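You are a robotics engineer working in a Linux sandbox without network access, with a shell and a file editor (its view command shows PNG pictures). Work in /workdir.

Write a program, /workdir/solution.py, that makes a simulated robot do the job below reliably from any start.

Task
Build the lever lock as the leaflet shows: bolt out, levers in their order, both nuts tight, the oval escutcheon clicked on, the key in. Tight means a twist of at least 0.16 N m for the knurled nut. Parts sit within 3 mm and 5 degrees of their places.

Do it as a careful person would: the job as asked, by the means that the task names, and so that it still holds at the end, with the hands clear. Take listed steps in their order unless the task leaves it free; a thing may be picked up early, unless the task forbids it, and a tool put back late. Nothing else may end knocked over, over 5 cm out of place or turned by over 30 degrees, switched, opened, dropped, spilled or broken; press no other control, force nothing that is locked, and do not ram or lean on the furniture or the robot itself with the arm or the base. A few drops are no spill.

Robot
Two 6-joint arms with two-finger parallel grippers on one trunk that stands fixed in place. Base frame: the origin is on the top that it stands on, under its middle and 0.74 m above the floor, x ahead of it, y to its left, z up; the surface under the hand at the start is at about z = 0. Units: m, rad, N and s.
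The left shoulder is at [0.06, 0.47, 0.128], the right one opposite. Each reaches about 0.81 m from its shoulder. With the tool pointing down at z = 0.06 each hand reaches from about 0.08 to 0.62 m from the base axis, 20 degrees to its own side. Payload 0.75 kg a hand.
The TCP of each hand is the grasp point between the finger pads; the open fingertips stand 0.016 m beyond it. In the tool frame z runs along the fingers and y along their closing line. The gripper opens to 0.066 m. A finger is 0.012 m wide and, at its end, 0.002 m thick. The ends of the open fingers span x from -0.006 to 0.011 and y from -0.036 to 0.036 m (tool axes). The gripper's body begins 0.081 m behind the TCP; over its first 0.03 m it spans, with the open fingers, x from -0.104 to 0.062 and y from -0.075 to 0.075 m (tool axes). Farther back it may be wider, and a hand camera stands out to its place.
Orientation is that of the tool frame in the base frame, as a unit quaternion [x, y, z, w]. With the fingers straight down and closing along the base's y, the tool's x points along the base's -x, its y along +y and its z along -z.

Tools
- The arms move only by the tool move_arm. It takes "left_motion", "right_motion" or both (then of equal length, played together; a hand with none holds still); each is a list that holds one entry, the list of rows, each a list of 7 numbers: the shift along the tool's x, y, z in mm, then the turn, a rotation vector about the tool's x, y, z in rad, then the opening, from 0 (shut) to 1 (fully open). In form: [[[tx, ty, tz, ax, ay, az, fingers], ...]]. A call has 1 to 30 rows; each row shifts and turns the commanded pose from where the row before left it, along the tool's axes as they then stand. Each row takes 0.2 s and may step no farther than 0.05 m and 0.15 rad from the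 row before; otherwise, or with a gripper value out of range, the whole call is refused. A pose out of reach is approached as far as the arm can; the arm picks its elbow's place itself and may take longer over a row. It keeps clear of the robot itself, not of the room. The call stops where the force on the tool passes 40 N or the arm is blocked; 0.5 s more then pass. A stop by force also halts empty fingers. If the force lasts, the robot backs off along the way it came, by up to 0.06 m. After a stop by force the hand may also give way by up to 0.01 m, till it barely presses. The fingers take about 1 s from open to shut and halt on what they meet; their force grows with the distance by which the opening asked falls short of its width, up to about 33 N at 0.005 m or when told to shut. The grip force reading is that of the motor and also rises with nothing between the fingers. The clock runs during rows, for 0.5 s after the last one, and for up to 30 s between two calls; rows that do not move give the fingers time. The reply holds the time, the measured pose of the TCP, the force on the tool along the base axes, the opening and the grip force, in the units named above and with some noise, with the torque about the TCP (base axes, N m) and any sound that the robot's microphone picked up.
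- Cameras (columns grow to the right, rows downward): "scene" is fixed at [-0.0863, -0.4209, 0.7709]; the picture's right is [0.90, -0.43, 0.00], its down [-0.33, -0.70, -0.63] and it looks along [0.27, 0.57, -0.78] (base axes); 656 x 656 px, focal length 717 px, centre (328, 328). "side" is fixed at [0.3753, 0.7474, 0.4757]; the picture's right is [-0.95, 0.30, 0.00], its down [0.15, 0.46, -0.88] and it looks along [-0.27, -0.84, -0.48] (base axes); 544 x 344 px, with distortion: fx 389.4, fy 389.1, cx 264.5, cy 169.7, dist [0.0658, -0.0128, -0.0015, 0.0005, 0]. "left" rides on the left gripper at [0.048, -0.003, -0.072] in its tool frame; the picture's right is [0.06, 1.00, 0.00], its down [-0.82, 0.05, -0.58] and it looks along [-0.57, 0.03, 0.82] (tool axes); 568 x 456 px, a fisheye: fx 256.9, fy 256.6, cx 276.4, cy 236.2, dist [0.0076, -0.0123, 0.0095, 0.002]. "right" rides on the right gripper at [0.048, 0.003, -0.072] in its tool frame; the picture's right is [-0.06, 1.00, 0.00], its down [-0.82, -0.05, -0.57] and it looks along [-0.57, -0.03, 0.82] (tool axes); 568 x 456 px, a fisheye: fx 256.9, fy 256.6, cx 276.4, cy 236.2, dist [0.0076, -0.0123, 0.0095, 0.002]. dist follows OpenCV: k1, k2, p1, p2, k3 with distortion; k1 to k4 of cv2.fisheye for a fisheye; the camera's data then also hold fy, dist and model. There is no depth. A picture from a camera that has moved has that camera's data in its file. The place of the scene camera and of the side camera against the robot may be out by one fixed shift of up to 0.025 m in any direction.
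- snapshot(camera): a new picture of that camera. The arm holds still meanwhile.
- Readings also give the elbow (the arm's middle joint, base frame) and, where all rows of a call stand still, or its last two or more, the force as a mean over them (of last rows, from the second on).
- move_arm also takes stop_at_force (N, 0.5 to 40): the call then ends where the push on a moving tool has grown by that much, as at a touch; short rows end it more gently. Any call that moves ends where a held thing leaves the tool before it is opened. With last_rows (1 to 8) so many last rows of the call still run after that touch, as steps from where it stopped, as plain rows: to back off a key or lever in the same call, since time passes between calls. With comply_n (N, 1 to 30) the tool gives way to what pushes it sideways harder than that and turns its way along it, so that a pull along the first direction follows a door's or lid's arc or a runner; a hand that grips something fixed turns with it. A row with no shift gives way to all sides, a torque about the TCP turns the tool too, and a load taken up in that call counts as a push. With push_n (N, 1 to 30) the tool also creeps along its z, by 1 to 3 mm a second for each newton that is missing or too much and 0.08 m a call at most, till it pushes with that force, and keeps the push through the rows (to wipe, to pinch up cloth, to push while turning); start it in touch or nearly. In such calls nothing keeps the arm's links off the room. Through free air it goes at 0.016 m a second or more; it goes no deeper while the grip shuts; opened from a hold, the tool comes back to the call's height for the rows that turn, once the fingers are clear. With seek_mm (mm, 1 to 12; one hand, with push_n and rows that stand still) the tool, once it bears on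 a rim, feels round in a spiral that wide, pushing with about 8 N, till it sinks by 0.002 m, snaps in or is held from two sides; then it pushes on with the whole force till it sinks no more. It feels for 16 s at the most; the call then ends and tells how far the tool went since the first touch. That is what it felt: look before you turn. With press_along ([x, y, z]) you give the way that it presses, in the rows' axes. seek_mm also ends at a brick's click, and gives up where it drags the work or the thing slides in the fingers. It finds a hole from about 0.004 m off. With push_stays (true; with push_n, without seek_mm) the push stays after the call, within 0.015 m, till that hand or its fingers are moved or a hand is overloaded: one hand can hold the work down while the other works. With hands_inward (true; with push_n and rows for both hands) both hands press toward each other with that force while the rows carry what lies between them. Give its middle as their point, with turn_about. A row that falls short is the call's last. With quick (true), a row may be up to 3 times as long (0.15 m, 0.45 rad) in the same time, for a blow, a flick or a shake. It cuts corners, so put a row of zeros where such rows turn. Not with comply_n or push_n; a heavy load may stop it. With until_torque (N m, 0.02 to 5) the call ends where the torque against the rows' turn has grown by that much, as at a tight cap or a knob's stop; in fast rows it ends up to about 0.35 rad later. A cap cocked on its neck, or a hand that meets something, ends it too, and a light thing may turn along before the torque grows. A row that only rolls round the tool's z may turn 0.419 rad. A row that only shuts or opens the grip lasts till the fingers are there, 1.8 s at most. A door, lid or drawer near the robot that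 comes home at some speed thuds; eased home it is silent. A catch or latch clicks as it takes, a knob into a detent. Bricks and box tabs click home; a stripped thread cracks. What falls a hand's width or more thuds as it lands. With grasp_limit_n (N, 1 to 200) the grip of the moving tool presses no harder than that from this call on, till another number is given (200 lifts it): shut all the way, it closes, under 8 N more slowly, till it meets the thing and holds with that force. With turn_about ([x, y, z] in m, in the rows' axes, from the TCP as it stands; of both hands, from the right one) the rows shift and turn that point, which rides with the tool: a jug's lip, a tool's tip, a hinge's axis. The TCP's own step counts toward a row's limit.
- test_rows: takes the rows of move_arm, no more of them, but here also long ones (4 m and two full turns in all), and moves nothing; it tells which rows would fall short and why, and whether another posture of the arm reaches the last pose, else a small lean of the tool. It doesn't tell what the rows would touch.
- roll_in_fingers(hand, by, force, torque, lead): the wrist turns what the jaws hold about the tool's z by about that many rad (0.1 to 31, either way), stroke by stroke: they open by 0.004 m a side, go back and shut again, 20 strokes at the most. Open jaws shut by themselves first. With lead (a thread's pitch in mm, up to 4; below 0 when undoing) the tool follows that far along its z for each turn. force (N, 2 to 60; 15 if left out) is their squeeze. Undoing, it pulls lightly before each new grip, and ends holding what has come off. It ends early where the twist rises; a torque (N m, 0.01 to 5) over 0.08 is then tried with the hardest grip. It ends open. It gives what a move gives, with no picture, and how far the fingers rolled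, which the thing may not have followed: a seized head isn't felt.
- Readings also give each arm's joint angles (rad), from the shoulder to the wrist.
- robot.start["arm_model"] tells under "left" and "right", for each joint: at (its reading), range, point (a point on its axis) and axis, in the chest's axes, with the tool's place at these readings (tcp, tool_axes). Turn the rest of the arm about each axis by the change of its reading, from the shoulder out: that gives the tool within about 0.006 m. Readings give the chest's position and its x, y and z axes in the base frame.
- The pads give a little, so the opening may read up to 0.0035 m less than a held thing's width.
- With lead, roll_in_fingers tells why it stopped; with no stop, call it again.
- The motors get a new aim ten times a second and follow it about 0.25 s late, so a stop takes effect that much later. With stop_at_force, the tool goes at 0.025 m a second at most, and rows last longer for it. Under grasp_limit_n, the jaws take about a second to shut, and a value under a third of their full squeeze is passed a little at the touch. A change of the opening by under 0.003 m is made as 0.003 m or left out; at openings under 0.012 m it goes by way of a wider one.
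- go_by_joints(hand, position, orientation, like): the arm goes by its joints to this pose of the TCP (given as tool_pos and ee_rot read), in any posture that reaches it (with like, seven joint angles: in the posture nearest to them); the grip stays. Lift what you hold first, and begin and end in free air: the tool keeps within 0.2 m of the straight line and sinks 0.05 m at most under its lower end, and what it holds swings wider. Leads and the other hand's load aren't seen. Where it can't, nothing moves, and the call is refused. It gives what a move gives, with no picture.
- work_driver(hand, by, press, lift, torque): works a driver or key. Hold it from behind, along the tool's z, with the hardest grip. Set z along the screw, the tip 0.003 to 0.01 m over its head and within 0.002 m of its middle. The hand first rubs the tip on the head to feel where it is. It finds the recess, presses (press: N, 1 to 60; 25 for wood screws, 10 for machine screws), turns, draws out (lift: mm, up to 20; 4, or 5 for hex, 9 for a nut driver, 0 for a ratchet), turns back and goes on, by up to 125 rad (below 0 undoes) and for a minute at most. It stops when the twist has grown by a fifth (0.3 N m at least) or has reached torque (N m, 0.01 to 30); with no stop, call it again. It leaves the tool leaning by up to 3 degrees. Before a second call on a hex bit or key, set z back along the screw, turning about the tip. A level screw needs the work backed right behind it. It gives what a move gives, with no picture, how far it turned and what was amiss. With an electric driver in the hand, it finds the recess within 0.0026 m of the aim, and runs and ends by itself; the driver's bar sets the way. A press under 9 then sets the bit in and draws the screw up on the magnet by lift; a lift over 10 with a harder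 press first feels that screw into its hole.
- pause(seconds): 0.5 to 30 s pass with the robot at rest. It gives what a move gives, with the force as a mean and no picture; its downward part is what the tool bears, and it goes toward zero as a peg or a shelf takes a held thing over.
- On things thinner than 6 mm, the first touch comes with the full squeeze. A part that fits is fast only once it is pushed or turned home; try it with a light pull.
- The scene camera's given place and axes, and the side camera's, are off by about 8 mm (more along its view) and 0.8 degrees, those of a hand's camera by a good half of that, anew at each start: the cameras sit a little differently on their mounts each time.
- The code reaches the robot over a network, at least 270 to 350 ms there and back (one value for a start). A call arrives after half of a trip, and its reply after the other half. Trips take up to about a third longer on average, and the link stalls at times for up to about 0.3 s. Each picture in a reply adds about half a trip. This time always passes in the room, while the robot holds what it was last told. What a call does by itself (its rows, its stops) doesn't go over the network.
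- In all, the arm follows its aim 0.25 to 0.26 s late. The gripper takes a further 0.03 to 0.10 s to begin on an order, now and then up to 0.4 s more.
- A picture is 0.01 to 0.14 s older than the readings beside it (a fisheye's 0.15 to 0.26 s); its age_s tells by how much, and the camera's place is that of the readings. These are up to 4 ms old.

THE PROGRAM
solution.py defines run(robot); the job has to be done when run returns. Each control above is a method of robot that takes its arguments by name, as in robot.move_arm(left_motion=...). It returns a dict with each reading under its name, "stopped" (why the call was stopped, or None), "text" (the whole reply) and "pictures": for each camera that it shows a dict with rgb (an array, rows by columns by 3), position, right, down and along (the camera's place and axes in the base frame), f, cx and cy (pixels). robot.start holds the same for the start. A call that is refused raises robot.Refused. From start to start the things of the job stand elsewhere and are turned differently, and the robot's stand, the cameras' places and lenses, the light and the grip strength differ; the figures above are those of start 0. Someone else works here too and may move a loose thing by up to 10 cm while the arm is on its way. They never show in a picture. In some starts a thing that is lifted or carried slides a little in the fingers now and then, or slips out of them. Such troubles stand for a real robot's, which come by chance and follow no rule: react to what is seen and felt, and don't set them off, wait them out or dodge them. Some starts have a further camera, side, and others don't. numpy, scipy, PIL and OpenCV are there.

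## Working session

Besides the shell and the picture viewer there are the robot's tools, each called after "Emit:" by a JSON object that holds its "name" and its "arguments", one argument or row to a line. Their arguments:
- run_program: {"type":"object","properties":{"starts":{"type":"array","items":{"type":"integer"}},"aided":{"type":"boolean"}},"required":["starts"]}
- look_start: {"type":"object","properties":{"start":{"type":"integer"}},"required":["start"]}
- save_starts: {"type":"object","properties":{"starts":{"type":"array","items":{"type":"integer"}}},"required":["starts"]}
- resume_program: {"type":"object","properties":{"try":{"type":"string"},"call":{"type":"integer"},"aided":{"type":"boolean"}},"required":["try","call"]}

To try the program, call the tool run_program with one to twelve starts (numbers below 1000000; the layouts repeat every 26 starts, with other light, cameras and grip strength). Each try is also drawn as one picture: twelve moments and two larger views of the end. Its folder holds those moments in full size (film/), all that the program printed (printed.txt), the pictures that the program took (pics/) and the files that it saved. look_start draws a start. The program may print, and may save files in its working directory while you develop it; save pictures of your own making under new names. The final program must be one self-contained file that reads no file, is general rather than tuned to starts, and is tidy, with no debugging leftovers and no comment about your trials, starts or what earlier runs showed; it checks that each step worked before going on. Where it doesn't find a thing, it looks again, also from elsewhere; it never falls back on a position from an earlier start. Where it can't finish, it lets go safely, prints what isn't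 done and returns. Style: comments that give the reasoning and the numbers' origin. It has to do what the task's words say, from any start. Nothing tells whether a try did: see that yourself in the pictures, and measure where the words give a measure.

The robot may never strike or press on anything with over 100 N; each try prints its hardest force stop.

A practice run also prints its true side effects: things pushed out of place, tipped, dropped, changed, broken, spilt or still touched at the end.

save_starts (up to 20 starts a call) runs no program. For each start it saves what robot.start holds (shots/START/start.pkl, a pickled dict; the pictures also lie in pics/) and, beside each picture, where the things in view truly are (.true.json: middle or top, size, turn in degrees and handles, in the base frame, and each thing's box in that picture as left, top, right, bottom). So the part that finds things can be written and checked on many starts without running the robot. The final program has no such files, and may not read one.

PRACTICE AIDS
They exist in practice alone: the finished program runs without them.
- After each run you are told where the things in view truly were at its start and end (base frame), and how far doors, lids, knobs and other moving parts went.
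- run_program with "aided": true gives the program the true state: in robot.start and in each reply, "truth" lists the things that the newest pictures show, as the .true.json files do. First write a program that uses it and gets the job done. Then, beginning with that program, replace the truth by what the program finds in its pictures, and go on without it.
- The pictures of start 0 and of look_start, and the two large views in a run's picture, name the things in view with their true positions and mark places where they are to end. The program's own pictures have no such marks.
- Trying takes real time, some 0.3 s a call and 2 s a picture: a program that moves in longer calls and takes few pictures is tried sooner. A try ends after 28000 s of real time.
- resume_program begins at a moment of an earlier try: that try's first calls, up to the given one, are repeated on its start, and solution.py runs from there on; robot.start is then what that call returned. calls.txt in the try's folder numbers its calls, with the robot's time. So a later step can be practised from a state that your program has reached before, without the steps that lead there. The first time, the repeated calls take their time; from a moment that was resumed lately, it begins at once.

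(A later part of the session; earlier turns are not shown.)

```bash
cd /workdir && ls && wc -l src/*.py && cat mk.sh
```

```text
__pycache__
anch5.py
cams5.pkl
cams5b.pkl
case_fit.pkl
case_fit2.pkl
case_fit3.pkl
dev.py
ex
fg.py
finger.pkl
logs.py
m_case.py
m_case2.py
m_case3.py
m_finger.py
m_parts.py
mk.sh
mont.py
old
pics
runs
shots
solution.py
src
start0
t.py
t2.py
t3.py
t4.py
t5.py
t6.py
t8.pkl
truth.py
v
   218 src/a_geometry.py
   203 src/b_view.py
    57 src/c_chain.py
    75 src/d_fingers.py
   186 src/e_parts.py
   181 src/f_arm.py
    80 src/g_relief.py
   206 src/h_search.py
   135 src/j_scene.py
   143 src/k_planning.py
   113 src/l_finding.py
   176 src/m_handling.py
   133 src/n_steps.py
    97 src/z_log.py
  2003 total
#!/bin/bash
# mk.sh [experiment]: build solution.py
cd /workdir
if [ -z "$1" ]; then cat src/[a-y]_*.py > solution.py; else cat src/[a-y]_*.py src/z_log.py ex/$1.py > solution.py; fi
python3 -m py_compile solution.py && wc -l solution.py
```

```bash
cd /workdir && cat src/l_finding.py src/m_handling.py
```

```text
# --------------------------------------------------------------------------------------
# Finding the parts
# --------------------------------------------------------------------------------------

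# From these places (x, y, pitch), 180 mm up, the hand cameras cover the board and its surroundings.
LOOKOUTS = {"right": [(110, -195, 0), (130, -310, 0), (-60, -250, 10)],
            "left": [(140, -10, 0), (140, 170, 0), (-60, 160, 8)]}
PLAUSIBLE = 0.5                     # the least rating at which a part is taken to be there


def overlook(scene, arm, offset=(0, 0, 0)):
    """Pictures from the arm's lookouts, all shifted by the offset."""
    views = []
    for x, y, pitch in LOOKOUTS[arm.hand]:
        tool = shift(*offset) @ downward(x, y, 180, 0, pitch)
        if arm.solve(tool) is not None and scene.relief().rise(tool, (WIDEST,), 9) < -8:
            arm.fingers = WIDEST
            scene.travel(arm, tool)
            views.append(scene.look(arm))
    return views


def looks(scene, spot, height):
    """Yields pictures of the spot from that high over it, each from another side."""
    relief, sides = scene.relief(), []
    for arm in scene.arms:
        options = []
        for yaw, pitch in grid(range(-180, 180, 30), (0, 15, 30), [0])[:, :2]:
            # The camera stands 40 mm aside, as flat metal glares when it is seen from straight above.
            tool = pose(spot) @ downward(0, 0, 0, yaw, pitch) @ shift(-8, 0, -height)
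            cost = strain(arm, tool, 0)
            if cost < 6 and relief.rise(tool, (WIDEST,), 9) < -8:
                options.append((cost + pitch / 15 + abs(arm.solve(tool)[5] - arm.q[5]), yaw, tool))
        for _, yaw, tool in sorted(options, key=lambda option: option[0]):
            if all(abs(wrap(yaw - side)) > 75 for side in sides):
                sides.append(yaw)
                arm.fingers = WIDEST
                scene.travel(arm, tool)
                yield scene.look(arm)


def search(scene, part, foregrounds, empty=()):
    """Gives the part the likeliest pose in the foregrounds away from the `empty` spots, or none.
    Places at which known things lie are tried last: it may have fallen on one of them."""
    part.pose, best = None, PLAUSIBLE
    relief, things = scene.relief(), scene.things()
    for known in (things, []):
        for spot in candidates(part, *top_view(foregrounds, known), 6):
            for found in examine(part, spot, foregrounds, relief, things)[:1]:
                middle = carry(found.pose, part.shape.middle)
                if found.rating > best and all(np.linalg.norm(middle - other) > 12 for other in empty):
                    part.pose, best = part.levelled(found.pose), found.rating
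            if best > (PLAUSIBLE if part.name == "key" else 0.9):
                break
        if part.pose is not None:
            return


def survey(scene):
    """Finds the case, the leaflet and, roughly, all parts. Those that are the most distinct come
    first, so that they are not taken for others."""
    views = []
    for arm in (scene.right, scene.left):
        views += [scene.find_case(arm)] + overlook(scene, arm)
    scene.leaflet = find_leaflet(views)
    foregrounds = [Foreground(view, scene.ground()) for view in views]
    order = ("cap", "lever", "bolt", "escutcheon", "block", "nut", "key", "comb")
    for part in sorted(scene.parts, key=lambda part: order.index(part.name.split()[-1])):
        search(scene, part, foregrounds)


def inspect(scene, part):
    """Looks closely at where the part is thought to be, from more sides till it is clear how it
    lies. Tells whether it is there."""
    spot, foregrounds, best = carry(part.pose, part.mark), [], None
    for view in itertools.islice(looks(scene, part.middle, 62), 3):
        foregrounds.append(Foreground(view, scene.ground()))
        best, *others = examine(part, spot, foregrounds, scene.relief(part), scene.things(part))
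        rival = max((other.rating for other in others if part.apart(other.pose, best.pose)[1] > 30), default=0)
        if best.rating > max(rival + 0.1, PLAUSIBLE + 0.1) or (best.rating < PLAUSIBLE and len(foregrounds) > 1):
            break
    if best is None or best.rating < PLAUSIBLE:
        return False
    part.pose = part.levelled(best.pose)
    return True


def find(scene, part):
    """Makes sure where the part is: by a close look at where it was seen last, else by pictures
    of all round there, else by pictures of the whole table, taken from new places each time."""
    empty = [] if part.pose is None else [part.middle]
    if empty and inspect(scene, part):
        return
    for offset in [None] * len(empty) + [(0, 0, -20), (-35, 40, 0), (30, -45, 20)]:
        if offset is None:
            views = list(itertools.islice(looks(scene, empty[0], 150), 3))
        else:
            views, empty = [view for arm in (scene.right, scene.left) for view in overlook(scene, arm, offset)], []
        foregrounds = [Foreground(view, scene.ground()) for view in views]
        for _ in range(3 if views else 0):
            search(scene, part, foregrounds, empty)
            if part.pose is None:
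                break
            if stands_in_holder(part) or inspect(scene, part):
                return
            empty.append(part.middle)
    part.pose = None
    raise Trouble("the %s was not found" % part.name)


def stands_in_holder(part):
    return part.name == "key" and part.pose is not None and np.linalg.norm(part.pose[:2, 3] - HOLDER) < 10

# --------------------------------------------------------------------------------------
# Handling
# --------------------------------------------------------------------------------------

# How far a part may be from where it is expected: mm along and degrees about x, y and z.
AT_REST = (5, 5, 2, 1.5, 1.5, 6)
JUST_SEEN = (1.5, 1.5, 1.5, 1, 1, 2)
ON_ITS_PINS = (0.5, 0.5, 4, 2, 2, 3)
IN_HAND = (1, 0.7, 1, 1, 2, 1.5)        # in the tool's axes, at the pads
SLID = (6, 1, 6, 3, 10, 3)


def check_hand(scene, arm):
    """Sees how the part sits in the fingers. It is taken to sit as before, unless it is seen
    clearly better once it has slid between the pads or swung about them."""
    part = arm.held
    if not arm.holds:
        raise Trouble("the %s slipped out of the fingers" % part.name)
    view, others = scene.look(arm), scene.things(part)
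    pads, prior = arm.tool @ shift(PAD, 0, TIP - 3), arm.tool @ inverse(arm.anchor)
    firm, loose = (doubt(sigmas, inverse(prior) @ pads) for sigmas in (IN_HAND, SLID))
    found = fit(part.shape, part.pose, [view], firm, prior=prior, others=others)
    swings = [pads @ turn(Y, angle) @ inverse(pads) @ part.pose for angle in range(-30, 31, 5)]
    for _, T in sweep(view, part.shape, swings, 24, others=others, keep=3):
        other = fit(part.shape, T, [view], loose, prior=prior, others=others)
        if other.support > found.support + 0.06:
            found, arm.anchor = other, inverse(other.pose) @ arm.tool
    part.pose, arm.hold = found.pose, inverse(found.pose) @ arm.tool


def check_place(scene, arm, part, first):
    """Sees where exactly the part lies under the hand; gives by how much (mm, degrees) that differs."""
    view = scene.look(arm)
    found = scene.track(part, [view], part.pose, *((AT_REST, 24) if first else (JUST_SEEN, 8)))
    if first:
        rate(part, found, [Foreground(view, scene.ground())], scene.relief(part), scene.things(part))
    if found.rating < PLAUSIBLE - 0.1:
        raise Trouble("the %s is not where it was" % part.name)
    before, part.pose = part.pose, part.levelled(found.pose)
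    return part.apart(before, part.pose)


def pick(scene, part, take):
    arm = take.arm
    part.pose, arm.fingers = part.pose @ take.alike, take.opening
    for _ in range(3):
        scene.travel(arm, above(part.pose @ take.hold, LOOK))
        if max(check_place(scene, arm, part, True)) < 8:
            break
    arm.reach(above(part.pose @ take.hold, 12), 2.2)
    check_place(scene, arm, part, False)
    if arm.reach(part.pose @ take.hold, 1.0, stride=6) > 3:
        raise Trouble("the fingers do not get down beside the " + part.name)
    # The pads will centre the part between them and turn it square to them.
    miss = as_step(inverse(part.pose @ take.hold) @ arm.tool)
    arm.grip(0)
    arm.held, arm.width = part, take.grip.width
    arm.hold = arm.anchor = take.hold @ as_pose(miss * (1, 0, 1, 0, 1, 0))
    if not arm.holds:
        raise Trouble("the grip missed the " + part.name)
    arm.reach(above(arm.tool, 40 if stands_in_holder(part) else 20), stride=8)
    check_hand(scene, arm)
    arm.anchor = arm.hold


def withdraw(scene, arm, height=35):
    """Takes the empty hand straight up."""
    arm.held, target = None, above(arm.tool, height)
    arm.reach(target if arm.line(target) else above(arm.tool, height / 2), 5, stride=10)


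def let_go(scene, arm, spare):
    scene.carry_along(arm)
    arm.grip(arm.width + spare)
    withdraw(scene, arm)
    arm.grip(WIDEST)


def set_down(scene, arm, put):
    part = arm.held
    scene.travel(arm, above(put @ arm.hold, 12))
    check_hand(scene, arm)
    tool = put @ arm.hold
    arm.reach(above(tool, 5), 1.5)
    arm.reach(above(tool, max(scene.relief(part).rise(tool, (arm.width - 3, arm.width + 10)), -1)), stride=3, touching=True)
    let_go(scene, arm, 10)
    part.pose = put


def fetch(scene, part, in_doubt):
    """Gets the part into the left hand, held so that it can be seated."""
    for _ in range(7):
        if in_doubt or part.pose is None or (len(part.rests) > 1 and not stands_in_holder(part)):
            find(scene, part)
        take = plan(scene, part)
        pick(scene, part, take)
        if take.put is None:
            return
        set_down(scene, take.arm, take.put)
        in_doubt = False
    raise Trouble("the %s does not come to lie upright" % part.name)


def wiggle(arm, at):
    """Rubs the part round the pose `at`, so that its holes find their pins."""
    path = []
    for a in np.linspace(0, 6 * np.pi, 28):
        size = np.sin(a / 6) ** 2 + 0.4 * (0 < a < 18)
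        path.append(arm.solve(at @ shift(size * np.cos(a), size * np.sin(a)) @ turn(Z, 0.7 * size * np.sin(0.6 * a)) @ arm.hold, arm.q))
    if all(q is not None for q in path):
        arm.follow(path, stride=1.3, touching=True)


def align(scene, arm, hover):
    """Brings the held part to the pose over its seat, as exactly as friction allows."""
    for _ in range(3):
        arm.reach(hover @ arm.hold, 0.8)
        check_hand(scene, arm)
        off = as_step(inverse(hover) @ arm.held.pose)
        if np.hypot(*off[:2]) < 0.9 and np.abs(off[3:]).max() < 1:
            return


def sink(scene, arm, seat, height):
    """Lowers the held part to that height over its seat; tells whether it got there."""
    part, aim = arm.held, shift(z=height) @ seat
    arm.reach(aim @ arm.hold, stride=4, touching=True)
    for tries_left in (2, 1, 0):
        check_hand(scene, arm)
        off = as_step(inverse(aim) @ part.pose)
        if off[2] < 1.5 and np.hypot(*off[3:5]) < 3:
            return True
        if tries_left:
            wiggle(arm, shift(z=-1.5) @ aim)
    return False


def lead_in(scene, arm):
    """Takes the held part over its pins or into its hole, down to where it is let go."""
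    part = arm.held
    for _ in range(5):
        cost, seat, drop = seating(arm, part, arm.hold, arm.width, scene.relief(part))
        if cost == np.inf:
            raise Trouble("the %s cannot be seated as it is held" % part.name)
        hover = shift(z=part.entry + 3) @ seat
        if max(gap(part.pose, hover)) > 8:
            scene.travel(arm, shift(z=5) @ hover @ arm.hold)
            check_hand(scene, arm)
        align(scene, arm, hover)
        if part.name == "nut":      # it only goes as far as the thread's start
            drop = part.entry - 2
        heights = [h for h in (part.entry - 7, part.entry - 16) if h > drop + 3] + [drop]
        if all(sink(scene, arm, seat, height) for height in heights):
            return seat, drop
        arm.reach(shift(z=hover[2, 3] - part.pose[2, 3]) @ arm.tool, 3, stride=6)
        check_hand(scene, arm)
    raise Trouble("the %s does not go in" % part.name)


def put_away(scene, arm):
    """After trouble: frees the hand, and sets down what it still holds as well as it can."""
    part = arm.held
    scene.carry_along(arm)
    if arm.holds:
        arm.reach(above(arm.tool, max(RIM + 20 - carry(part.pose, part.shape.corners)[:, 2].min(), 1)), 5, stride=8)
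        check_hand(scene, arm)
        relief = scene.relief(part)
        puts = [shift(*HOLDER)] if part.name == "key" else [put for rest in part.rests for put in stages(part, rest, relief)]
        set_down(scene, arm, min(puts, key=lambda put: setting(arm, put, arm.hold, arm.width, relief) + gap(put, part.pose)[1] / 30))
    elif arm not in scene.parked:
        if part:                    # it will have fallen straight down
            part.pose = part.lying(part.pose, carry(part.pose, part.mark), scene.relief(part).under(part.middle[None], 0)[0])
        arm.held = None
        arm.grip(max(arm.opening + 4, arm.fingers))
        withdraw(scene, arm, max(70 - arm.tool[2, 3], 5))
```

```bash
cd /workdir && cat src/n_steps.py src/z_log.py
```

```text
# --------------------------------------------------------------------------------------
# The leaflet's steps
# --------------------------------------------------------------------------------------

PITCH = 1.0                         # of the studs' thread, mm
TWIST = 0.25                        # N m; 0.16 is asked for, and the reading is good to about 0.05


def check_seat(scene, part, high=1.5):
    """Makes sure that the part is down in its place; if one picture leaves doubt, by more."""
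    seat = min((part.seat @ alike for alike in part.alike), key=lambda T: gap(T, part.pose)[1])
    views = []
    for view in itertools.chain([scene.look(scene.left)], looks(scene, carry(seat, part.shape.middle), 62)):
        views.append(view)
        found = scene.track(part, views, seat, ON_ITS_PINS, 8)
        part.pose, off = found.pose, as_step(inverse(seat) @ found.pose)
        part.placed = found.support > 0.45 and np.hypot(*off[:2]) < 1.8 and off[2] < high and np.abs(off[3:]).max() < 4
        if part.placed:
            part.pose = seat
            return
        if len(views) == 3:
            break
    raise Trouble("the %s is not down in its place" % part.name)


def place(scene, part):
    """From the left hand into the lock. A nut stays in the fingers, on top of its stud."""
    arm = scene.left
    seat, drop = lead_in(scene, arm)
    arm.heard = ""
    if part.name == "nut":
        arm.held, part.placed = None, True
        return
    if part.name == "bolt":
        # The levers' gates only go over its stump if it is right out, with its slot's end at the pivot.
        arm.reach(shift(0, 1.5, drop) @ seat @ arm.hold, stride=2, touching=True)
    let_go(scene, arm, 3)
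    # The escutcheon stands 1 mm proud till it is clicked on.
    check_seat(scene, part, 2.5 if part.name == "escutcheon" else 1.5)


def screw_down(scene, nut):
    """Rolls the nut down its stud, about six turns, till it has twice held against the twist."""
    arm, held_against = scene.left, 0
    for _ in range(6):
        # The hand wanders a little with each stroke, so it is set true on the stud before each call.
        on_stud = shift(z=nut.pose[2, 3] - nut.seat[2, 3]) @ nut.seat
        tool = on_stud @ turn(Z, yaw_of(arm.tool @ DOWN)) @ nut.grips[0].holds[0]
        if gap(arm.tool, tool)[0] > 10:
            arm.fingers = nut.grips[0].width + 12
            scene.travel(arm, above(tool, 15))
        if arm.fingers > 0:
            arm.reach(tool, 1.0, stride=4)
        reply = arm.read(scene.robot.roll_in_fingers(hand=arm.hand, by=20, force=15, lead=PITCH, torque=TWIST))
        arm.fingers, arm.slack = arm.opening, np.zeros(6)
        sunk = min(reply["fingers rolled"] * PITCH / (2 * np.pi), on_stud[2, 3] - nut.seat[2, 3])
        found = scene.track(nut, [scene.look(arm)], shift(z=-sunk) @ on_stud, ON_ITS_PINS, 8)
        nut.pose, nut.placed = found.pose, found.support > 0.4
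        if not nut.placed:
            raise Trouble("the nut has come off its stud")
        held_against = held_against + 1 if "torque asked for" in (reply["stopped"] or "") else 0
        if held_against == 2:
            withdraw(scene, arm)
            arm.grip(WIDEST)
            try:
                return check_seat(scene, nut)
            finally:                # it is on its thread, whatever is seen
                nut.placed = True
    raise Trouble("the nut does not come tight")


def click_on(scene, part):
    """Presses the escutcheon with the shut fingers, whose tips bridge its slot, till it snaps in."""
    arm = scene.left
    tips = [part.seat @ downward(0, 0, 3, yaw) @ shift(-PAD, 0, -TIP) for yaw in (90, -90)]
    tool = min(tips, key=lambda T: strain(arm, T, 30) + gap(T, arm.tool)[1] / 90)
    arm.grip(0)
    for aside in (0, 6, -6):
        if "snap" in arm.heard:
            break
        scene.travel(arm, above(shift(aside) @ tool, 12))
        scene.look(arm)
        arm.reach(above(shift(aside) @ tool, 2), 0.8)
        for force in (10, 18, 24, 30):
            if "snap" not in arm.heard:
                arm.play([arm.q] * 9, push_n=force)
        # The push has left the command far below the tool, so it takes a few moves to come off.
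        arm.slack = np.zeros(6)
        arm.reach(above(tool, 35), 5, stride=15)
    arm.grip(WIDEST)
    check_seat(scene, part, 2.5)
    if "snap" not in arm.heard:
        raise Trouble("the escutcheon does not click on")


def assemble(scene, part):
    """One step, taken up again from wherever the part has got to if something goes wrong."""
    for attempt in range(6):
        try:
            for arm in scene.arms if attempt else ():
                put_away(scene, arm)
            if not part.placed:
                fetch(scene, part, attempt > 0)
                place(scene, part)
            if part.name == "nut":
                screw_down(scene, part)
            if part.name == "escutcheon":
                click_on(scene, part)
            return True
        except Trouble as trouble:
            print("Trouble:", trouble)
    return False


def run(robot):
    scene = Scene(robot)
    to_do = list(scene.parts)
    try:
        survey(scene)
        while to_do and assemble(scene, to_do[0]):
            part = to_do.pop(0)
            if part.name == "cap":
                scene.fix(part)
    except (Trouble, robot.Refused) as trouble:
        print("Trouble:", trouble)
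    for arm in scene.arms:
        try:
            put_away(scene, arm)
            scene.park(arm)
        except (Trouble, robot.Refused) as trouble:
            print("Trouble:", trouble)
    print("Not done: " + ", ".join(part.name for part in to_do) if to_do else "The lock is built.")
import pickle,time,traceback
np.set_printoptions(precision=2, suppress=True, linewidth=170)
LOG=[]; NOTES=[]; CTX={'tag':'','t0':time.time()}
def note(*a):
    s=' '.join(str(x) for x in a); NOTES.append(f"[{len(LOG)}] "+s)
_print=print
def print(*a): note('PRINT',*a); _print(f'[{len(LOG)}]',*a)
class Spy:
    def __init__(s,r): s.r=r; s.start=r.start; s.Refused=r.Refused; s.n=0; CTX['truth']=r.start.get('truth')
    def __getattr__(s,k):
        f=getattr(s.r,k)
        def call(**a):
            t=time.time(); rep=f(**a); s.n+=1
            e={kk:v for kk,v in rep.items() if kk!='pictures'}
            e['pictures']={c:{**p,'rgb':cv2.imencode('.png',p['rgb'])[1]} for c,p in rep['pictures'].items()}
            LOG.append(dict(kind=k,args=a,rep=e,tag=CTX['tag'],t0=t-CTX['t0'],t1=time.time()-CTX['t0']))
            if k=='snapshot': CTX['truth']=rep.get('truth')
            if rep.get('stopped'): note('STOPPED',k,rep['stopped'])
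            if rep.get('heard'): note('HEARD',rep['heard'])
            if k=='roll_in_fingers': note('rolled',rep.get('fingers rolled'),rep.get('strokes'))
            if 'push_n' in a: note('push',a['push_n'],rep['left_tool_pos'],rep['left_mean force'])
            return rep
        return call
def true_of(part):
    n={'bolt':'lock bolt','cap':'lock cap','nut':'knurled nut','escutcheon':'oval escutcheon','key':'six-lever key'}.get(part.name,part.name.replace(' lever','-tipped lever'))
    T=[t for t in (CTX['truth'] or []) if t['name']==n]
    if not T or 'C' not in CTX: return None
    return [(np.array(t['centre'])*1000-CTX['C'],wrap(t['yaw']+90),t['tilt']) for t in T]
def tr(part,T):
    ts=true_of(part)
    if not ts or T is None: return ''
    m=carry(T,part.shape.middle); t=min(ts,key=lambda t:np.linalg.norm(t[0]-m))
    return f"| err {np.round(m-t[0],1)} yaw {wrap(yaw_of(T)-t[1]):.1f} tilt {tilt_of(T):.1f}/{t[2]}"
def where(part): return 'None' if part.pose is None else f'{np.round(part.middle,1)} y{yaw_of(part.pose):.0f} t{tilt_of(part.pose):.0f}'
def hook(cls,name,after,before=None):
    f=getattr(cls,name) if isinstance(cls,type) else cls[name]
    def g(*a,**k):
        if before: before(*a,**k)
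        r=f(*a,**k)
        if after: after(r,*a,**k)
        return r
    if isinstance(cls,type): setattr(cls,name,g)
    else: cls[name]=g
G=globals()
def _look(view,scene,arm):
    LOG[-1].update(cam=view.pose.copy(),tool=arm.tool,opening=arm.opening,hand=arm.hand,mount=arm.mount,q=arm.q.copy(),parts=[None if p.pose is None else p.pose.copy() for p in scene.parts],fits=[],leaflet=scene.leaflet,state=arm.state.copy(),hold=arm.hold if arm.held else None)
hook(Scene,'look',_look); hook(Scene,'find_case',_look)
_learn=Arm.learn
def learn(arm,view,world):
    T=arm.tool; _learn(arm,view,world); note(f'  world {world.support:.2f} n{world.count:.0f} jump',as_step(inverse(T)@arm.tool))
Arm.learn=learn
def keep(scene,part,T,s):
    for e in LOG[::-1]:
        if 'fits' in e: e['fits'].append((scene.parts.index(part),T.copy(),s)); break
def _track(f,scene,part,view,guess,*a,**k):
    keep(scene,part,f.pose,f.support)
    note(f'  track {part.name} {f.support:.2f} n{f.count:.0f} d',as_step(inverse(guess)@f.pose),tr(part,f.pose))
hook(Scene,'track',_track)
_fit=fit
def fit(*a,**k):
    f=_fit(*a,**k); CTX.setdefault('fits',[]).append(f); del CTX['fits'][:-6]; return f
def _hand(r,scene,arm):
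    p=arm.held; f=[f for f in CTX['fits'] if f.pose is p.pose][0]; keep(scene,p,p.pose,f.support)
    note(f'  hand {p.name} {f.support:.2f} n{f.count:.0f}','SLID' if arm.anchor is not CTX['anchor'] else '','d',as_step(inverse(CTX['hold'])@arm.hold),'seat',as_step(inverse(p.seat)@p.pose),tr(p,p.pose))
hook(G,'check_hand',_hand,lambda scene,arm:CTX.update(hold=arm.hold,anchor=arm.anchor))
def _examine(fs,part,spot,F,*a):
    note(f'  examine {part.name} at',np.round(spot),len(F),[(float(round(f.rating,2)),int(tilt_of(f.pose))) for f in fs[:4]],tr(part,fs[0].pose if fs else None))
hook(G,'examine',_examine)
hook(G,'search',lambda r,scene,part,*a:note('search',part.name,where(part)))
hook(G,'inspect',lambda r,scene,part:(note('inspect',part.name,r,where(part)),r and keep(scene,part,part.pose,1)))
_rate=rate
def rate(*a):
    f=_rate(*a); CTX['rating']=f.rating; return f
hook(G,'check_place',lambda r,scene,arm,part,first:first and note(f'  rating {CTX["rating"]:.2f}'))
hook(G,'plan',lambda t,scene,part:note('take',t.arm.hand,f'{t.cost:.1f} lean {lean_of(part.pose@t.alike@t.hold):.0f}',as_step(t.hold),t.opening,None if t.put is None else as_step(t.put),f'{time.time()-CTX["tp"]:.1f}s'),lambda *a:CTX.update(tp=time.time()))
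hook(G,'seating',None)
for _n in ('pick','set_down','lead_in','wiggle','check_seat','screw_down','click_on','put_away','find'): hook(G,_n,None,lambda *a,_n=_n,**k:note('--',_n))
def _assemble(scene,part):
    CTX['tag']=part.name; note('=====',part.name,int(time.time()-CTX['t0']),'s')
    if len(LOG): open('notes.txt','w').write('\n'.join(NOTES)+'\n')
hook(G,'assemble',None,_assemble)
_follow=Arm.follow
def follow(arm,path,*a,**k):
    q0=arm.q.copy(); s0=arm.slack.copy(); r=_follow(arm,path,*a,**k); T=arm.tool_at(path[-1]); A=arm.tool
    LOG[-1].update(q0=q0,goal=np.array(path[-1]),q1=arm.q.copy(),band=arm.band.copy(),slack0=s0,touching=k.get('touching',False),hand=arm.hand)
    note(f'move {gap(arm.tool_at(q0),T)[0]:.1f} miss',A[:3,3]-T[:3,3],f'{gap(A,T)[1]:.2f}deg F',LOG[-1]['rep'][arm.hand+'_wrist_force'],f'open {arm.opening:.1f}'); return r
Arm.follow=follow
hook(Arm,'grip',lambda r,arm,o:note('grip',round(o,1),f'-> {arm.opening:.1f}',LOG[-1]['rep'][arm.hand+'_finger_force']))
work=run
def run(robot):
    spy=Spy(robot); t=CTX['t0']=time.time()
    C=[t for t in robot.start.get('truth') or [] if t['name']=='lever lock case']
    if C: CTX['C']=np.r_[np.array(C[0]['centre'][:2])*1000,12]
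    try: work(spy)
    except Exception: note(traceback.format_exc()); _print(traceback.format_exc()[-700:])
    finally:
        pickle.dump(LOG,open('log.pkl','wb')); open('notes.txt','w').write('\n'.join(NOTES)+'\n'); _print('calls',len(LOG),'secs',int(time.time()-t))
```

```bash
cd /workdir && cat src/f_arm.py src/g_relief.py src/j_scene.py
```

```text
# --------------------------------------------------------------------------------------
# An arm: where its tool truly is, and how to get it somewhere in spite of friction
# --------------------------------------------------------------------------------------

# Friction holds a joint until its command is this far ahead (rad); measured by reversing it.
BAND = np.array([6, 9, 7, 2.5, 2, 6]) / 1000
LEVERAGE = np.array([400, 400, 350, 200, 200, 60])      # mm that the work moves per rad, roughly
WANDER = 0.003                      # the part of a reading's error that changes with posture (rad)


class Trouble(Exception):
    """A step did not go as it should."""


class Arm:
    """The true joint angles are taken as the readings plus a fixed and a wandering error. A
    Kalman filter learns both, and where the base stands, from every picture of the board."""

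    def __init__(self, robot, hand):
        self.robot, self.hand = robot, hand
        self.chain = Chain(robot.start, hand)
        self.mount = None           # the camera's pose in the tool frame
        self.state = np.r_[0, 0, TABLE, np.zeros(12)]
        self.cov = np.diag(np.r_[30, 30, 3, [0.03] * 6, [WANDER] * 6] ** 2)
        self.band, self.slack = BAND.copy(), np.zeros(6)
        self.fingers = WIDEST       # the opening asked for
        self.held = self.hold = self.width = None       # a part, the tool's pose in its frame, its width
        self.anchor = None          # that pose as it was first seen, or last seen to change
        self.heard = ""
        self.read(robot.start)
        self.q_seen = self.q

    def read(self, reply):
        # The tool's position is given more finely than the angles are, so it refines them.
        q = np.array(reply[self.hand + "_joint angles"])[MOVING]
        T, J = self.chain.jacobian(q)
        self.q = q + np.linalg.pinv(J[:3]) @ (1000 * np.array(reply[self.hand + "_tool_pos"]) - T[:3, 3])
        self.opening = 1000 * reply[self.hand + "_opening"]
        self.heard += str(reply.get("heard") or "")
        return reply

    def fading(self, q):
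        """How much of the wandering error that was seen last still holds at q."""
        apart = (q - self.q_seen) ** 2
        return np.exp(-np.sqrt(apart + 0.2 * apart[:5].sum()) / 0.5)

    def error(self, q):
        return self.state[3:9] + self.fading(q) * self.state[9:]

    def tool_at(self, q):
        return pose(self.state[:3]) @ self.chain.forward(q + self.error(q))

    @property
    def tool(self):
        return self.tool_at(self.q)

    def solve(self, target, near=None):
        """The readings at which the tool is truly at the target, or None. Only the posture with
        the elbow up and the wrist bent down is used, well away from limits and straight joints."""
        chain = self.chain
        target = pose(-self.state[:3]) @ target
        if near is None:
            near = np.array([chain.zero[0], 0.2, 1.4, 0, 1.5, 0])
            T, points, axes = chain.spread(near)
            now, then = T[:3, 3] - points[0], (target @ shift(z=-200))[:3, 3] - points[0]
            near[0] += axes[0, 2] * np.arctan2(cross2(now, then), now[:2] @ then[:2])
            T, _, axes = chain.spread(near)
            near[5] = axes[5] @ T[:3, 2] * np.radians(yaw_of(inverse(T) @ target))
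        q = chain.solve(target, near)
        if q is None:
            return None
        q = q - self.error(q - self.error(q))
        q[5] = np.radians(wrap(np.degrees(q[5])))
        inside = (q > chain.limits[:, 0] + 0.06).all() and (q < chain.limits[:, 1] - 0.06).all()
        return q if inside and q[2] > 0.4 and q[4] > 0.15 and abs(q[3]) < 1.9 else None

    def line(self, target, start=None, step=8):
        """Joint angles along the straight line from `start` to the target, or None."""
        path = [self.q if start is None else start]
        here = self.tool_at(path[0])
        way = as_step(inverse(here) @ target)
        count = int(np.linalg.norm(way) / step) + 1
        for i in range(count):
            path.append(self.solve(here @ as_pose(way * (i + 1) / count), path[-1]))
            if path[-1] is None or np.abs(path[-1] - path[-2]).max() > 0.6:
                return None
        return path[1:]

    def play(self, commands, **options):
        """Sends the arm through the joint commands, of which the first is the present one."""
        poses = [self.chain.forward(command) for command in commands]
        steps = [as_step(inverse(a) @ b) for a, b in zip(poses, poses[1:])]
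        rows = [np.r_[step[:3], np.radians(step[3:]), self.fingers / WIDEST].tolist() for step in steps]
        for i in range(0, len(rows), 30):
            reply = self.read(self.robot.move_arm(**{self.hand + "_motion": [rows[i:i + 30]]}, **options))
            if reply["stopped"]:
                break
        return reply

    def follow(self, path, stride=30, touching=False, **options):
        """Moves along a path of joint angles, eased at both ends, `stride` mm a row at most.
        Each moving joint's command runs ahead by its friction band and falls back at the end,
        so that the joint does not creep on. Gives whether the move ran to its end."""
        path = np.array([self.q, *path])
        moving = np.ptp(path, axis=0) * LEVERAGE > 0.12
        path[:, ~moving] = self.q[~moving]
        steps = np.array([gap(*map(self.chain.forward, pair)) for pair in zip(path, path[1:])])
        # A row may turn by 8.6 degrees, which is worth 50 mm of shift.
        covered = np.r_[0, np.cumsum(np.maximum(steps[:, 0], 5.8 * steps[:, 1]) + 1e-6)]
        count = int(1.5 * covered[-1] / stride) + 2
        part = np.linspace(0, 1, count + 1)
        rows = np.column_stack([np.interp(covered[-1] * part ** 2 * (3 - 2 * part), covered, q) for q in path.T])
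        ways = np.sign(np.diff(rows, axis=0))
        ahead = rows + self.band * np.vstack([ways[0], ways])
        reply = self.play([self.q + self.slack, *ahead, ahead[-1], path[-1]], **options)
        miss = path[-1] - self.q
        if reply["stopped"]:
            self.slack = np.zeros(6)
        elif touching:
            self.slack = miss
        else:                       # a long move's miss is mostly the command's drift, a short one's friction
            friction = np.interp(covered[-1], (3, 30), (0.65, 0.25))
            self.slack = np.clip(np.where(moving, friction, 1) * miss, -self.band, self.band)
            self.band = np.clip(self.band + 0.1 * np.clip(miss * ways[-1], -0.003, 0.003), 0.4 * BAND, 2 * BAND)
        return not reply["stopped"]

    def reach(self, target, within=np.inf, **options):
        """Goes straight to the target, and corrects till the readings are `within` mm of it; height
        and turn count half. It stops trying when something is in the way. Gives what is left."""
        miss = np.inf
        for _ in range(4):
            path = self.line(target)
            if path is None:
                raise Trouble("out of the %s arm's reach" % self.hand)
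            if not self.follow(path, **options):
                raise Trouble("the %s hand was stopped" % self.hand)
            tool, before = self.tool, miss
            miss = np.linalg.norm([*(tool - target)[:3, 3] * (1, 1, 0.5), 0.5 * gap(tool, target)[1]])
            if miss < within or miss > max(0.8 * before, 2.5):
                break
        return miss

    def grip(self, opening):
        self.fingers = float(np.clip(opening, 0, WIDEST))
        self.play([self.q + self.slack] * 4)

    @property
    def holds(self):
        """Whether the part is still between the pads, which give by up to 3.5 mm."""
        return self.held is not None and abs(self.opening + 1 - self.width) < 5

    def snapshot(self):
        return View(self.robot.snapshot(camera=self.hand)["pictures"][self.hand])

    def place(self, view):
        """Gives a picture just taken its camera's pose in the world."""
        view.pose = self.tool @ self.mount
        blank_fingers(view, self.tool, self.opening)
        return view

    def doubts(self):
        """Brings the filter to the present posture. Gives how the world seems to move with each
        of the filter's unknowns, and the covariance of that seeming pose."""
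        fade = np.r_[np.ones(9), self.fading(self.q)]
        self.state, self.q_seen = fade * self.state, self.q
        self.cov = np.outer(fade, fade) * self.cov + np.diag(WANDER ** 2 * (1 - fade ** 2))
        _, points, axes = self.chain.spread(self.q + self.error(self.q))
        twists = np.vstack([np.cross(points + self.state[:3], axes).T, np.degrees(axes.T)])
        H = -np.c_[np.eye(6, 3), twists, twists]
        return H, H @ self.cov @ H.T + doubt((0.1, 0.1, 0.1, 0.05, 0.05, 0.05), self.tool)

    def learn(self, view, world):
        """Takes in a fit of the world's fixed things to a picture just taken."""
        H, cov = self.doubts()
        gain = self.cov @ H.T @ np.linalg.inv(cov)
        self.cov = self.cov - gain @ (cov - world.cov) @ gain.T
        camera = inverse(world.pose) @ view.pose
        for _ in range(2):          # twice, as large first errors are not linear
            self.state = self.state + gain @ as_step(self.tool @ self.mount @ inverse(camera))
        view.pose = self.tool @ self.mount

# --------------------------------------------------------------------------------------
# Keeping clear: a map of heights, and points on the hand that have to stay above it
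# --------------------------------------------------------------------------------------

def finger_points():
    points = []
    for z in (16, 14, 12, 9, 6, 2, -3, -9, -16, -25, -36, -47, -60):
        back, thick = TIP - z, min(1.6 + 0.35 * (TIP - z), 19)
        for x in np.linspace(-1.8 - 0.35 * back, 8.1 + 0.2 * back + 8 * (z < -40), 5):
            points += [on_finger(x, z, t) for t in (0, thick / 2, thick)]
    return np.array(points)


FINGER = finger_points()
# The rest of the hand, as the other hand's camera shows it: the fingers' rail, the camera on
# its stalk, the block that stands out opposite to it, and the wrist.
BODY = np.vstack([grid(np.linspace(-32, 32, 6), np.linspace(-75, 75, 13), [-76, -112]),
                  grid([40, 52], [-8, 8], [-68]), grid([62], [-8, 8], [-78, -90]),
                  *(grid([x], [-24, -8, 8, 24], [z]) for x, z in
                    [(-46, -115), (-60, -108), (-75, -101), (-90, -96), (-104, -101), (-114, -124)]),
                  grid([-36, 0, 36], [-36, 0, 36], [-135, -170, -205, -240])])


class Relief:
    """The height of everything on the table in 1 mm cells, also widened by some margins."""
    CORNER = np.array([-360, -640])
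    CELLS = grid(np.arange(860), np.arange(1240), [0]).reshape(1240, 860, 3)[..., :2] + CORNER

    def __init__(self, ground, things):
        heights = np.full(ground.shape, TABLE, np.float32)
        bodies = [(carry(T, prism.corners), prism, T) for shape, T in things for prism in shape.prisms]
        for corners, prism, T in sorted(bodies, key=lambda body: body[0][:, 2].max()):
            if tilt_of(T @ prism.frame) < 3:
                rings = [carry(T @ prism.frame, np.c_[ring, np.full(len(ring), prism.z1)])[:, :2] for ring in prism.rings]
            else:
                rings = [cv2.convexHull(corners[:, :2].astype(np.float32))[:, 0]]
            cv2.fillPoly(heights, [np.round(8 * (ring - self.CORNER)).astype(np.int32) for ring in rings],
                         float(corners[:, 2].max()), shift=3)
        self.maps = {0: np.maximum(heights, ground)}

    def under(self, points, margin):
        if margin not in self.maps:
            self.maps[margin] = widen(self.maps[0], margin) if margin > 0 else -widen(-self.maps[0], -margin)
        cells = np.clip(np.round(points[:, :2] - self.CORNER).astype(int), 0, (859, 1239))
        return self.maps[margin][cells[:, 1], cells[:, 0]]

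    def rise(self, tool, openings, margin=0, load=(), floor=TABLE):
        """How far the hand has to rise for its fingers, at all the openings, and for the points
        of its load to be just clear of what is within `margin` of them. The body keeps 4 mm."""
        near = carry(tool, np.vstack([side for opening in openings for side in both_fingers(FINGER, opening)]
                                     + [np.reshape(load, (-1, 3))]))
        far = carry(tool, BODY)
        return max((np.maximum(self.under(near, margin), floor) - near[:, 2]).max(), (self.under(far, 9) - far[:, 2]).max() + 4)


def route(arm, target, relief, load=()):
    """Joint angles that take the hand up, over all that is on the way, and down to the target.
    If the hand's long side would sweep into something tall, the wrist rolls first or last."""
    goal = arm.solve(target)
    if goal is None:
        return None
    start, openings = arm.tool, (arm.opening, arm.fingers)
    low = min(start[2, 3], target[2, 3])
    for height in low + np.array([0, 10, 20, 35, 50, 75, 100, 140, 190]):
        up, down = (arm.line(shift(z=max(height - T[2, 3], 0)) @ T, q, 20) for T, q in ((start, arm.q), (target, goal)))
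        if up is None or down is None:
            break
        a, b = up[-1], down[-1]
        for via in ((a + b) / 2, np.r_[b[:5], a[5]], np.r_[a[:5], b[5]]):
            across = [q for c, d in ((a, via), (via, b))
                      for q in np.linspace(c, d, int(np.abs((d - c) * np.maximum(LEVERAGE, 130)).max() / 9) + 2)]
            tools = [arm.tool_at(q) for q in across]
            # Near its ends the way may be as tight as the ends themselves are. Far from them it
            # stays over any low part, in case that is not where it was seen.
            free = [min(gap(T, end)[0] + gap(T, end)[1] for end in (start, target)) for T in tools]
            if all(relief.rise(T, openings, 9 if room > 30 else 2, load, 20 if room > 60 else TABLE) < -min(8, room / 3)
                   for T, room in zip(tools, free)):
                return up + across + down[-2::-1] + [goal]
    return None

# --------------------------------------------------------------------------------------
# The scene: what is known of the table, and how the hand cameras keep it up to date
# --------------------------------------------------------------------------------------

# Hand poses in the base frame from which the case is looked for, and at which a hand waits.
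STATIONS = {"left": [(260, 130, 200, 0), (300, 200, 230, -50), (230, 60, 250, 0)],
            "right": [(270, -180, 220, 90), (220, -130, 240, 70), (330, -130, 240, 110)]}
PARKS = {"left": (320, 430, 200), "right": (320, -430, 200)}

# The robot's own pole and shoulders, as round steps: place in the base frame, radius, height.
STANDS = [((0, 0), 52, 45), ((0, 0), 33, 92), ((0, 0), 20, 900),
          *(((60, y), radius, height) for y in (470, -470) for radius, height in [(112, -4), (66, 70), (45, 170)])]


def downward(x, y, z, yaw=0, pitch=0):
    return shift(x, y, z) @ turn(Z, yaw) @ turn(Y, pitch) @ DOWN


class Scene:
    def __init__(self, robot):
        self.robot = robot
        self.arms = self.left, self.right = Arm(robot, "left"), Arm(robot, "right")
        self.parts = kit()
        self.fixtures = Shape(fixture_prisms())
        self.world = Shape(fixture_prisms() + board_prisms())
        self.leaflet = None         # its foot's middle and direction
        self.parked = set()

    def loose(self, but=None):
        return [(part.shape, part.pose) for part in self.parts if part.pose is not None and part is not but]

    def things(self, but=None):
        """All that may hide a part."""
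        return [(self.fixtures, np.eye(4))] + self.loose(but)

    def ground(self):
        """The heights of the table, of the robot's pole and shoulders, and of the leaflet."""
        ground = np.full(Relief.CELLS.shape[:2], TABLE, np.float32)
        for place, radius, height in STANDS:
            cv2.circle(ground, tuple(int(c) for c in self.right.state[:2] + place - Relief.CORNER), radius, height, -1)
        if self.leaflet is not None:
            x, y, yaw = self.leaflet
            behind, along = ((Relief.CELLS - (x, y)) @ turn(Z, yaw)[:2, :2]).transpose(2, 0, 1)
            height = np.minimum((behind + 2) / LEAFLET[0], 1) * LEAFLET[2] * (np.abs(along) < LEAFLET[1] / 2 + 8)
            ground = np.maximum(ground, TABLE + height)
        return ground.astype(np.float32)

    def relief(self, but=None):
        return Relief(self.ground(), [(self.world, np.eye(4))] + self.loose(but))

    def park(self, arm):
        if arm not in self.parked:
            target = pose(arm.state[:3]) @ downward(*PARKS[arm.hand])
            if arm.mount is None:   # it starts high above everything
                arm.reach(target)
            else:
                self.move(arm, target)
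            self.parked.add(arm)

    def use(self, arm):
        """Only one hand at a time is over the board."""
        self.park(self.right if arm is self.left else self.left)
        self.parked.discard(arm)

    def move(self, arm, target):
        self.carry_along(arm)
        load = carry(inverse(arm.hold), arm.held.shape.points[::3]) if arm.held else ()
        path = route(arm, target, self.relief(arm.held), load)
        if path is None:
            raise Trouble("no clear way for the %s hand" % arm.hand)
        if not arm.follow(path):
            raise Trouble("the %s hand was stopped on its way" % arm.hand)

    def travel(self, arm, target):
        self.use(arm)
        self.move(arm, target)

    def find_case(self, arm):
        """First bearings for an arm: its fingers tell how its camera sits, the case where it is."""
        self.use(arm)
        best = 0
        for station in STATIONS[arm.hand]:
            arm.reach(pose(arm.state[:3]) @ downward(*station))
            view = arm.snapshot()
            fingers = find_fingers(view, arm.chain.forward(arm.q), arm.opening)
            if fingers.support > best:
                best, arm.mount = fingers.support, inverse(fingers.pose) @ view.pose
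            if best < 0.85 and station != STATIONS[arm.hand][-1]:
                continue
            # The case is the one large blue-green thing on the table.
            spots = grid(np.arange(50, 480, 4), np.arange(-250, 400, 4), [24]).reshape(-1, 108, 3) + arm.state[:3]
            pixels = arm.place(view).project(spots)
            red, green, _ = view.sample(view.smoothed, pixels).transpose(2, 0, 1)
            teal = np.clip((green - red) / (green + red + 20), -0.1, 0.2) * view.is_free(pixels)
            teal = cv2.blur(teal, (23, 29)) - cv2.blur(teal, (41, 47))
            arm.state[:2] -= spots.reshape(-1, 3)[teal.argmax(), :2]
            view.pose = arm.tool @ arm.mount
            case = Shape(case_prisms())
            guesses = sweep(view, case, [shift(z=z) @ turn(Z, a) for z in (-15, 0, 15) for a in range(-8, 9, 2)], 36, 3)
            cov = arm.doubts()[1]
            found = max((fit(self.world, T @ shift(*nudge), [view], cov, (8, 6, 4, 3, 2, 1.5), np.eye(4))
                         for _, T in guesses for nudge in ((0, 0), (3, 3), (-3, -3))), key=lambda f: f.support)
            if found.support > 0.55:
                arm.learn(view, found)
                return view
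        raise Trouble("the case was not found")

    def look(self, arm):
        """A picture from where the hand is; the case and the board in it tell where that is."""
        view = arm.place(arm.snapshot())
        self.carry_along(arm)
        found = fit(self.world, np.eye(4), [view], arm.doubts()[1], (6, 4, 3, 2, 1.5), others=self.loose())
        if found.support > 0.4:
            arm.learn(view, found)
            self.carry_along(arm)
        return view

    def carry_along(self, arm):
        if arm.held:
            arm.held.pose = arm.tool @ inverse(arm.hold)

    def track(self, part, views, guess, sigmas, radius=12):
        """Fits a part near where it is expected; `sigmas` tell how near, in the world's axes."""
        others, middle = self.things(part), pose(part.shape.middle)
        cov = doubt(sigmas, middle @ pose(axes=guess[:3, :3].T))
        turns = [guess @ middle @ turn(guess[2, :3], a * sigmas[5]) @ inverse(middle) for a in (-1, 0, 1)]
        starts = [guess] + [T for _, T in sweep(views[-1], part.shape, turns, radius, others=others, keep=2)]
        return max((fit(part.shape, T, views, cov, prior=guess, others=others) for T in starts), key=lambda f: f.support)

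    def fix(self, part):
        """Makes a seated part one of the fixed things by which the hands take their bearings."""
        prisms = [prism.moved(part.seat) for prism in part.shape.prisms]
        self.fixtures, self.world = Shape(self.fixtures.prisms + prisms), Shape(self.world.prisms + prisms)
        part.pose = None
```

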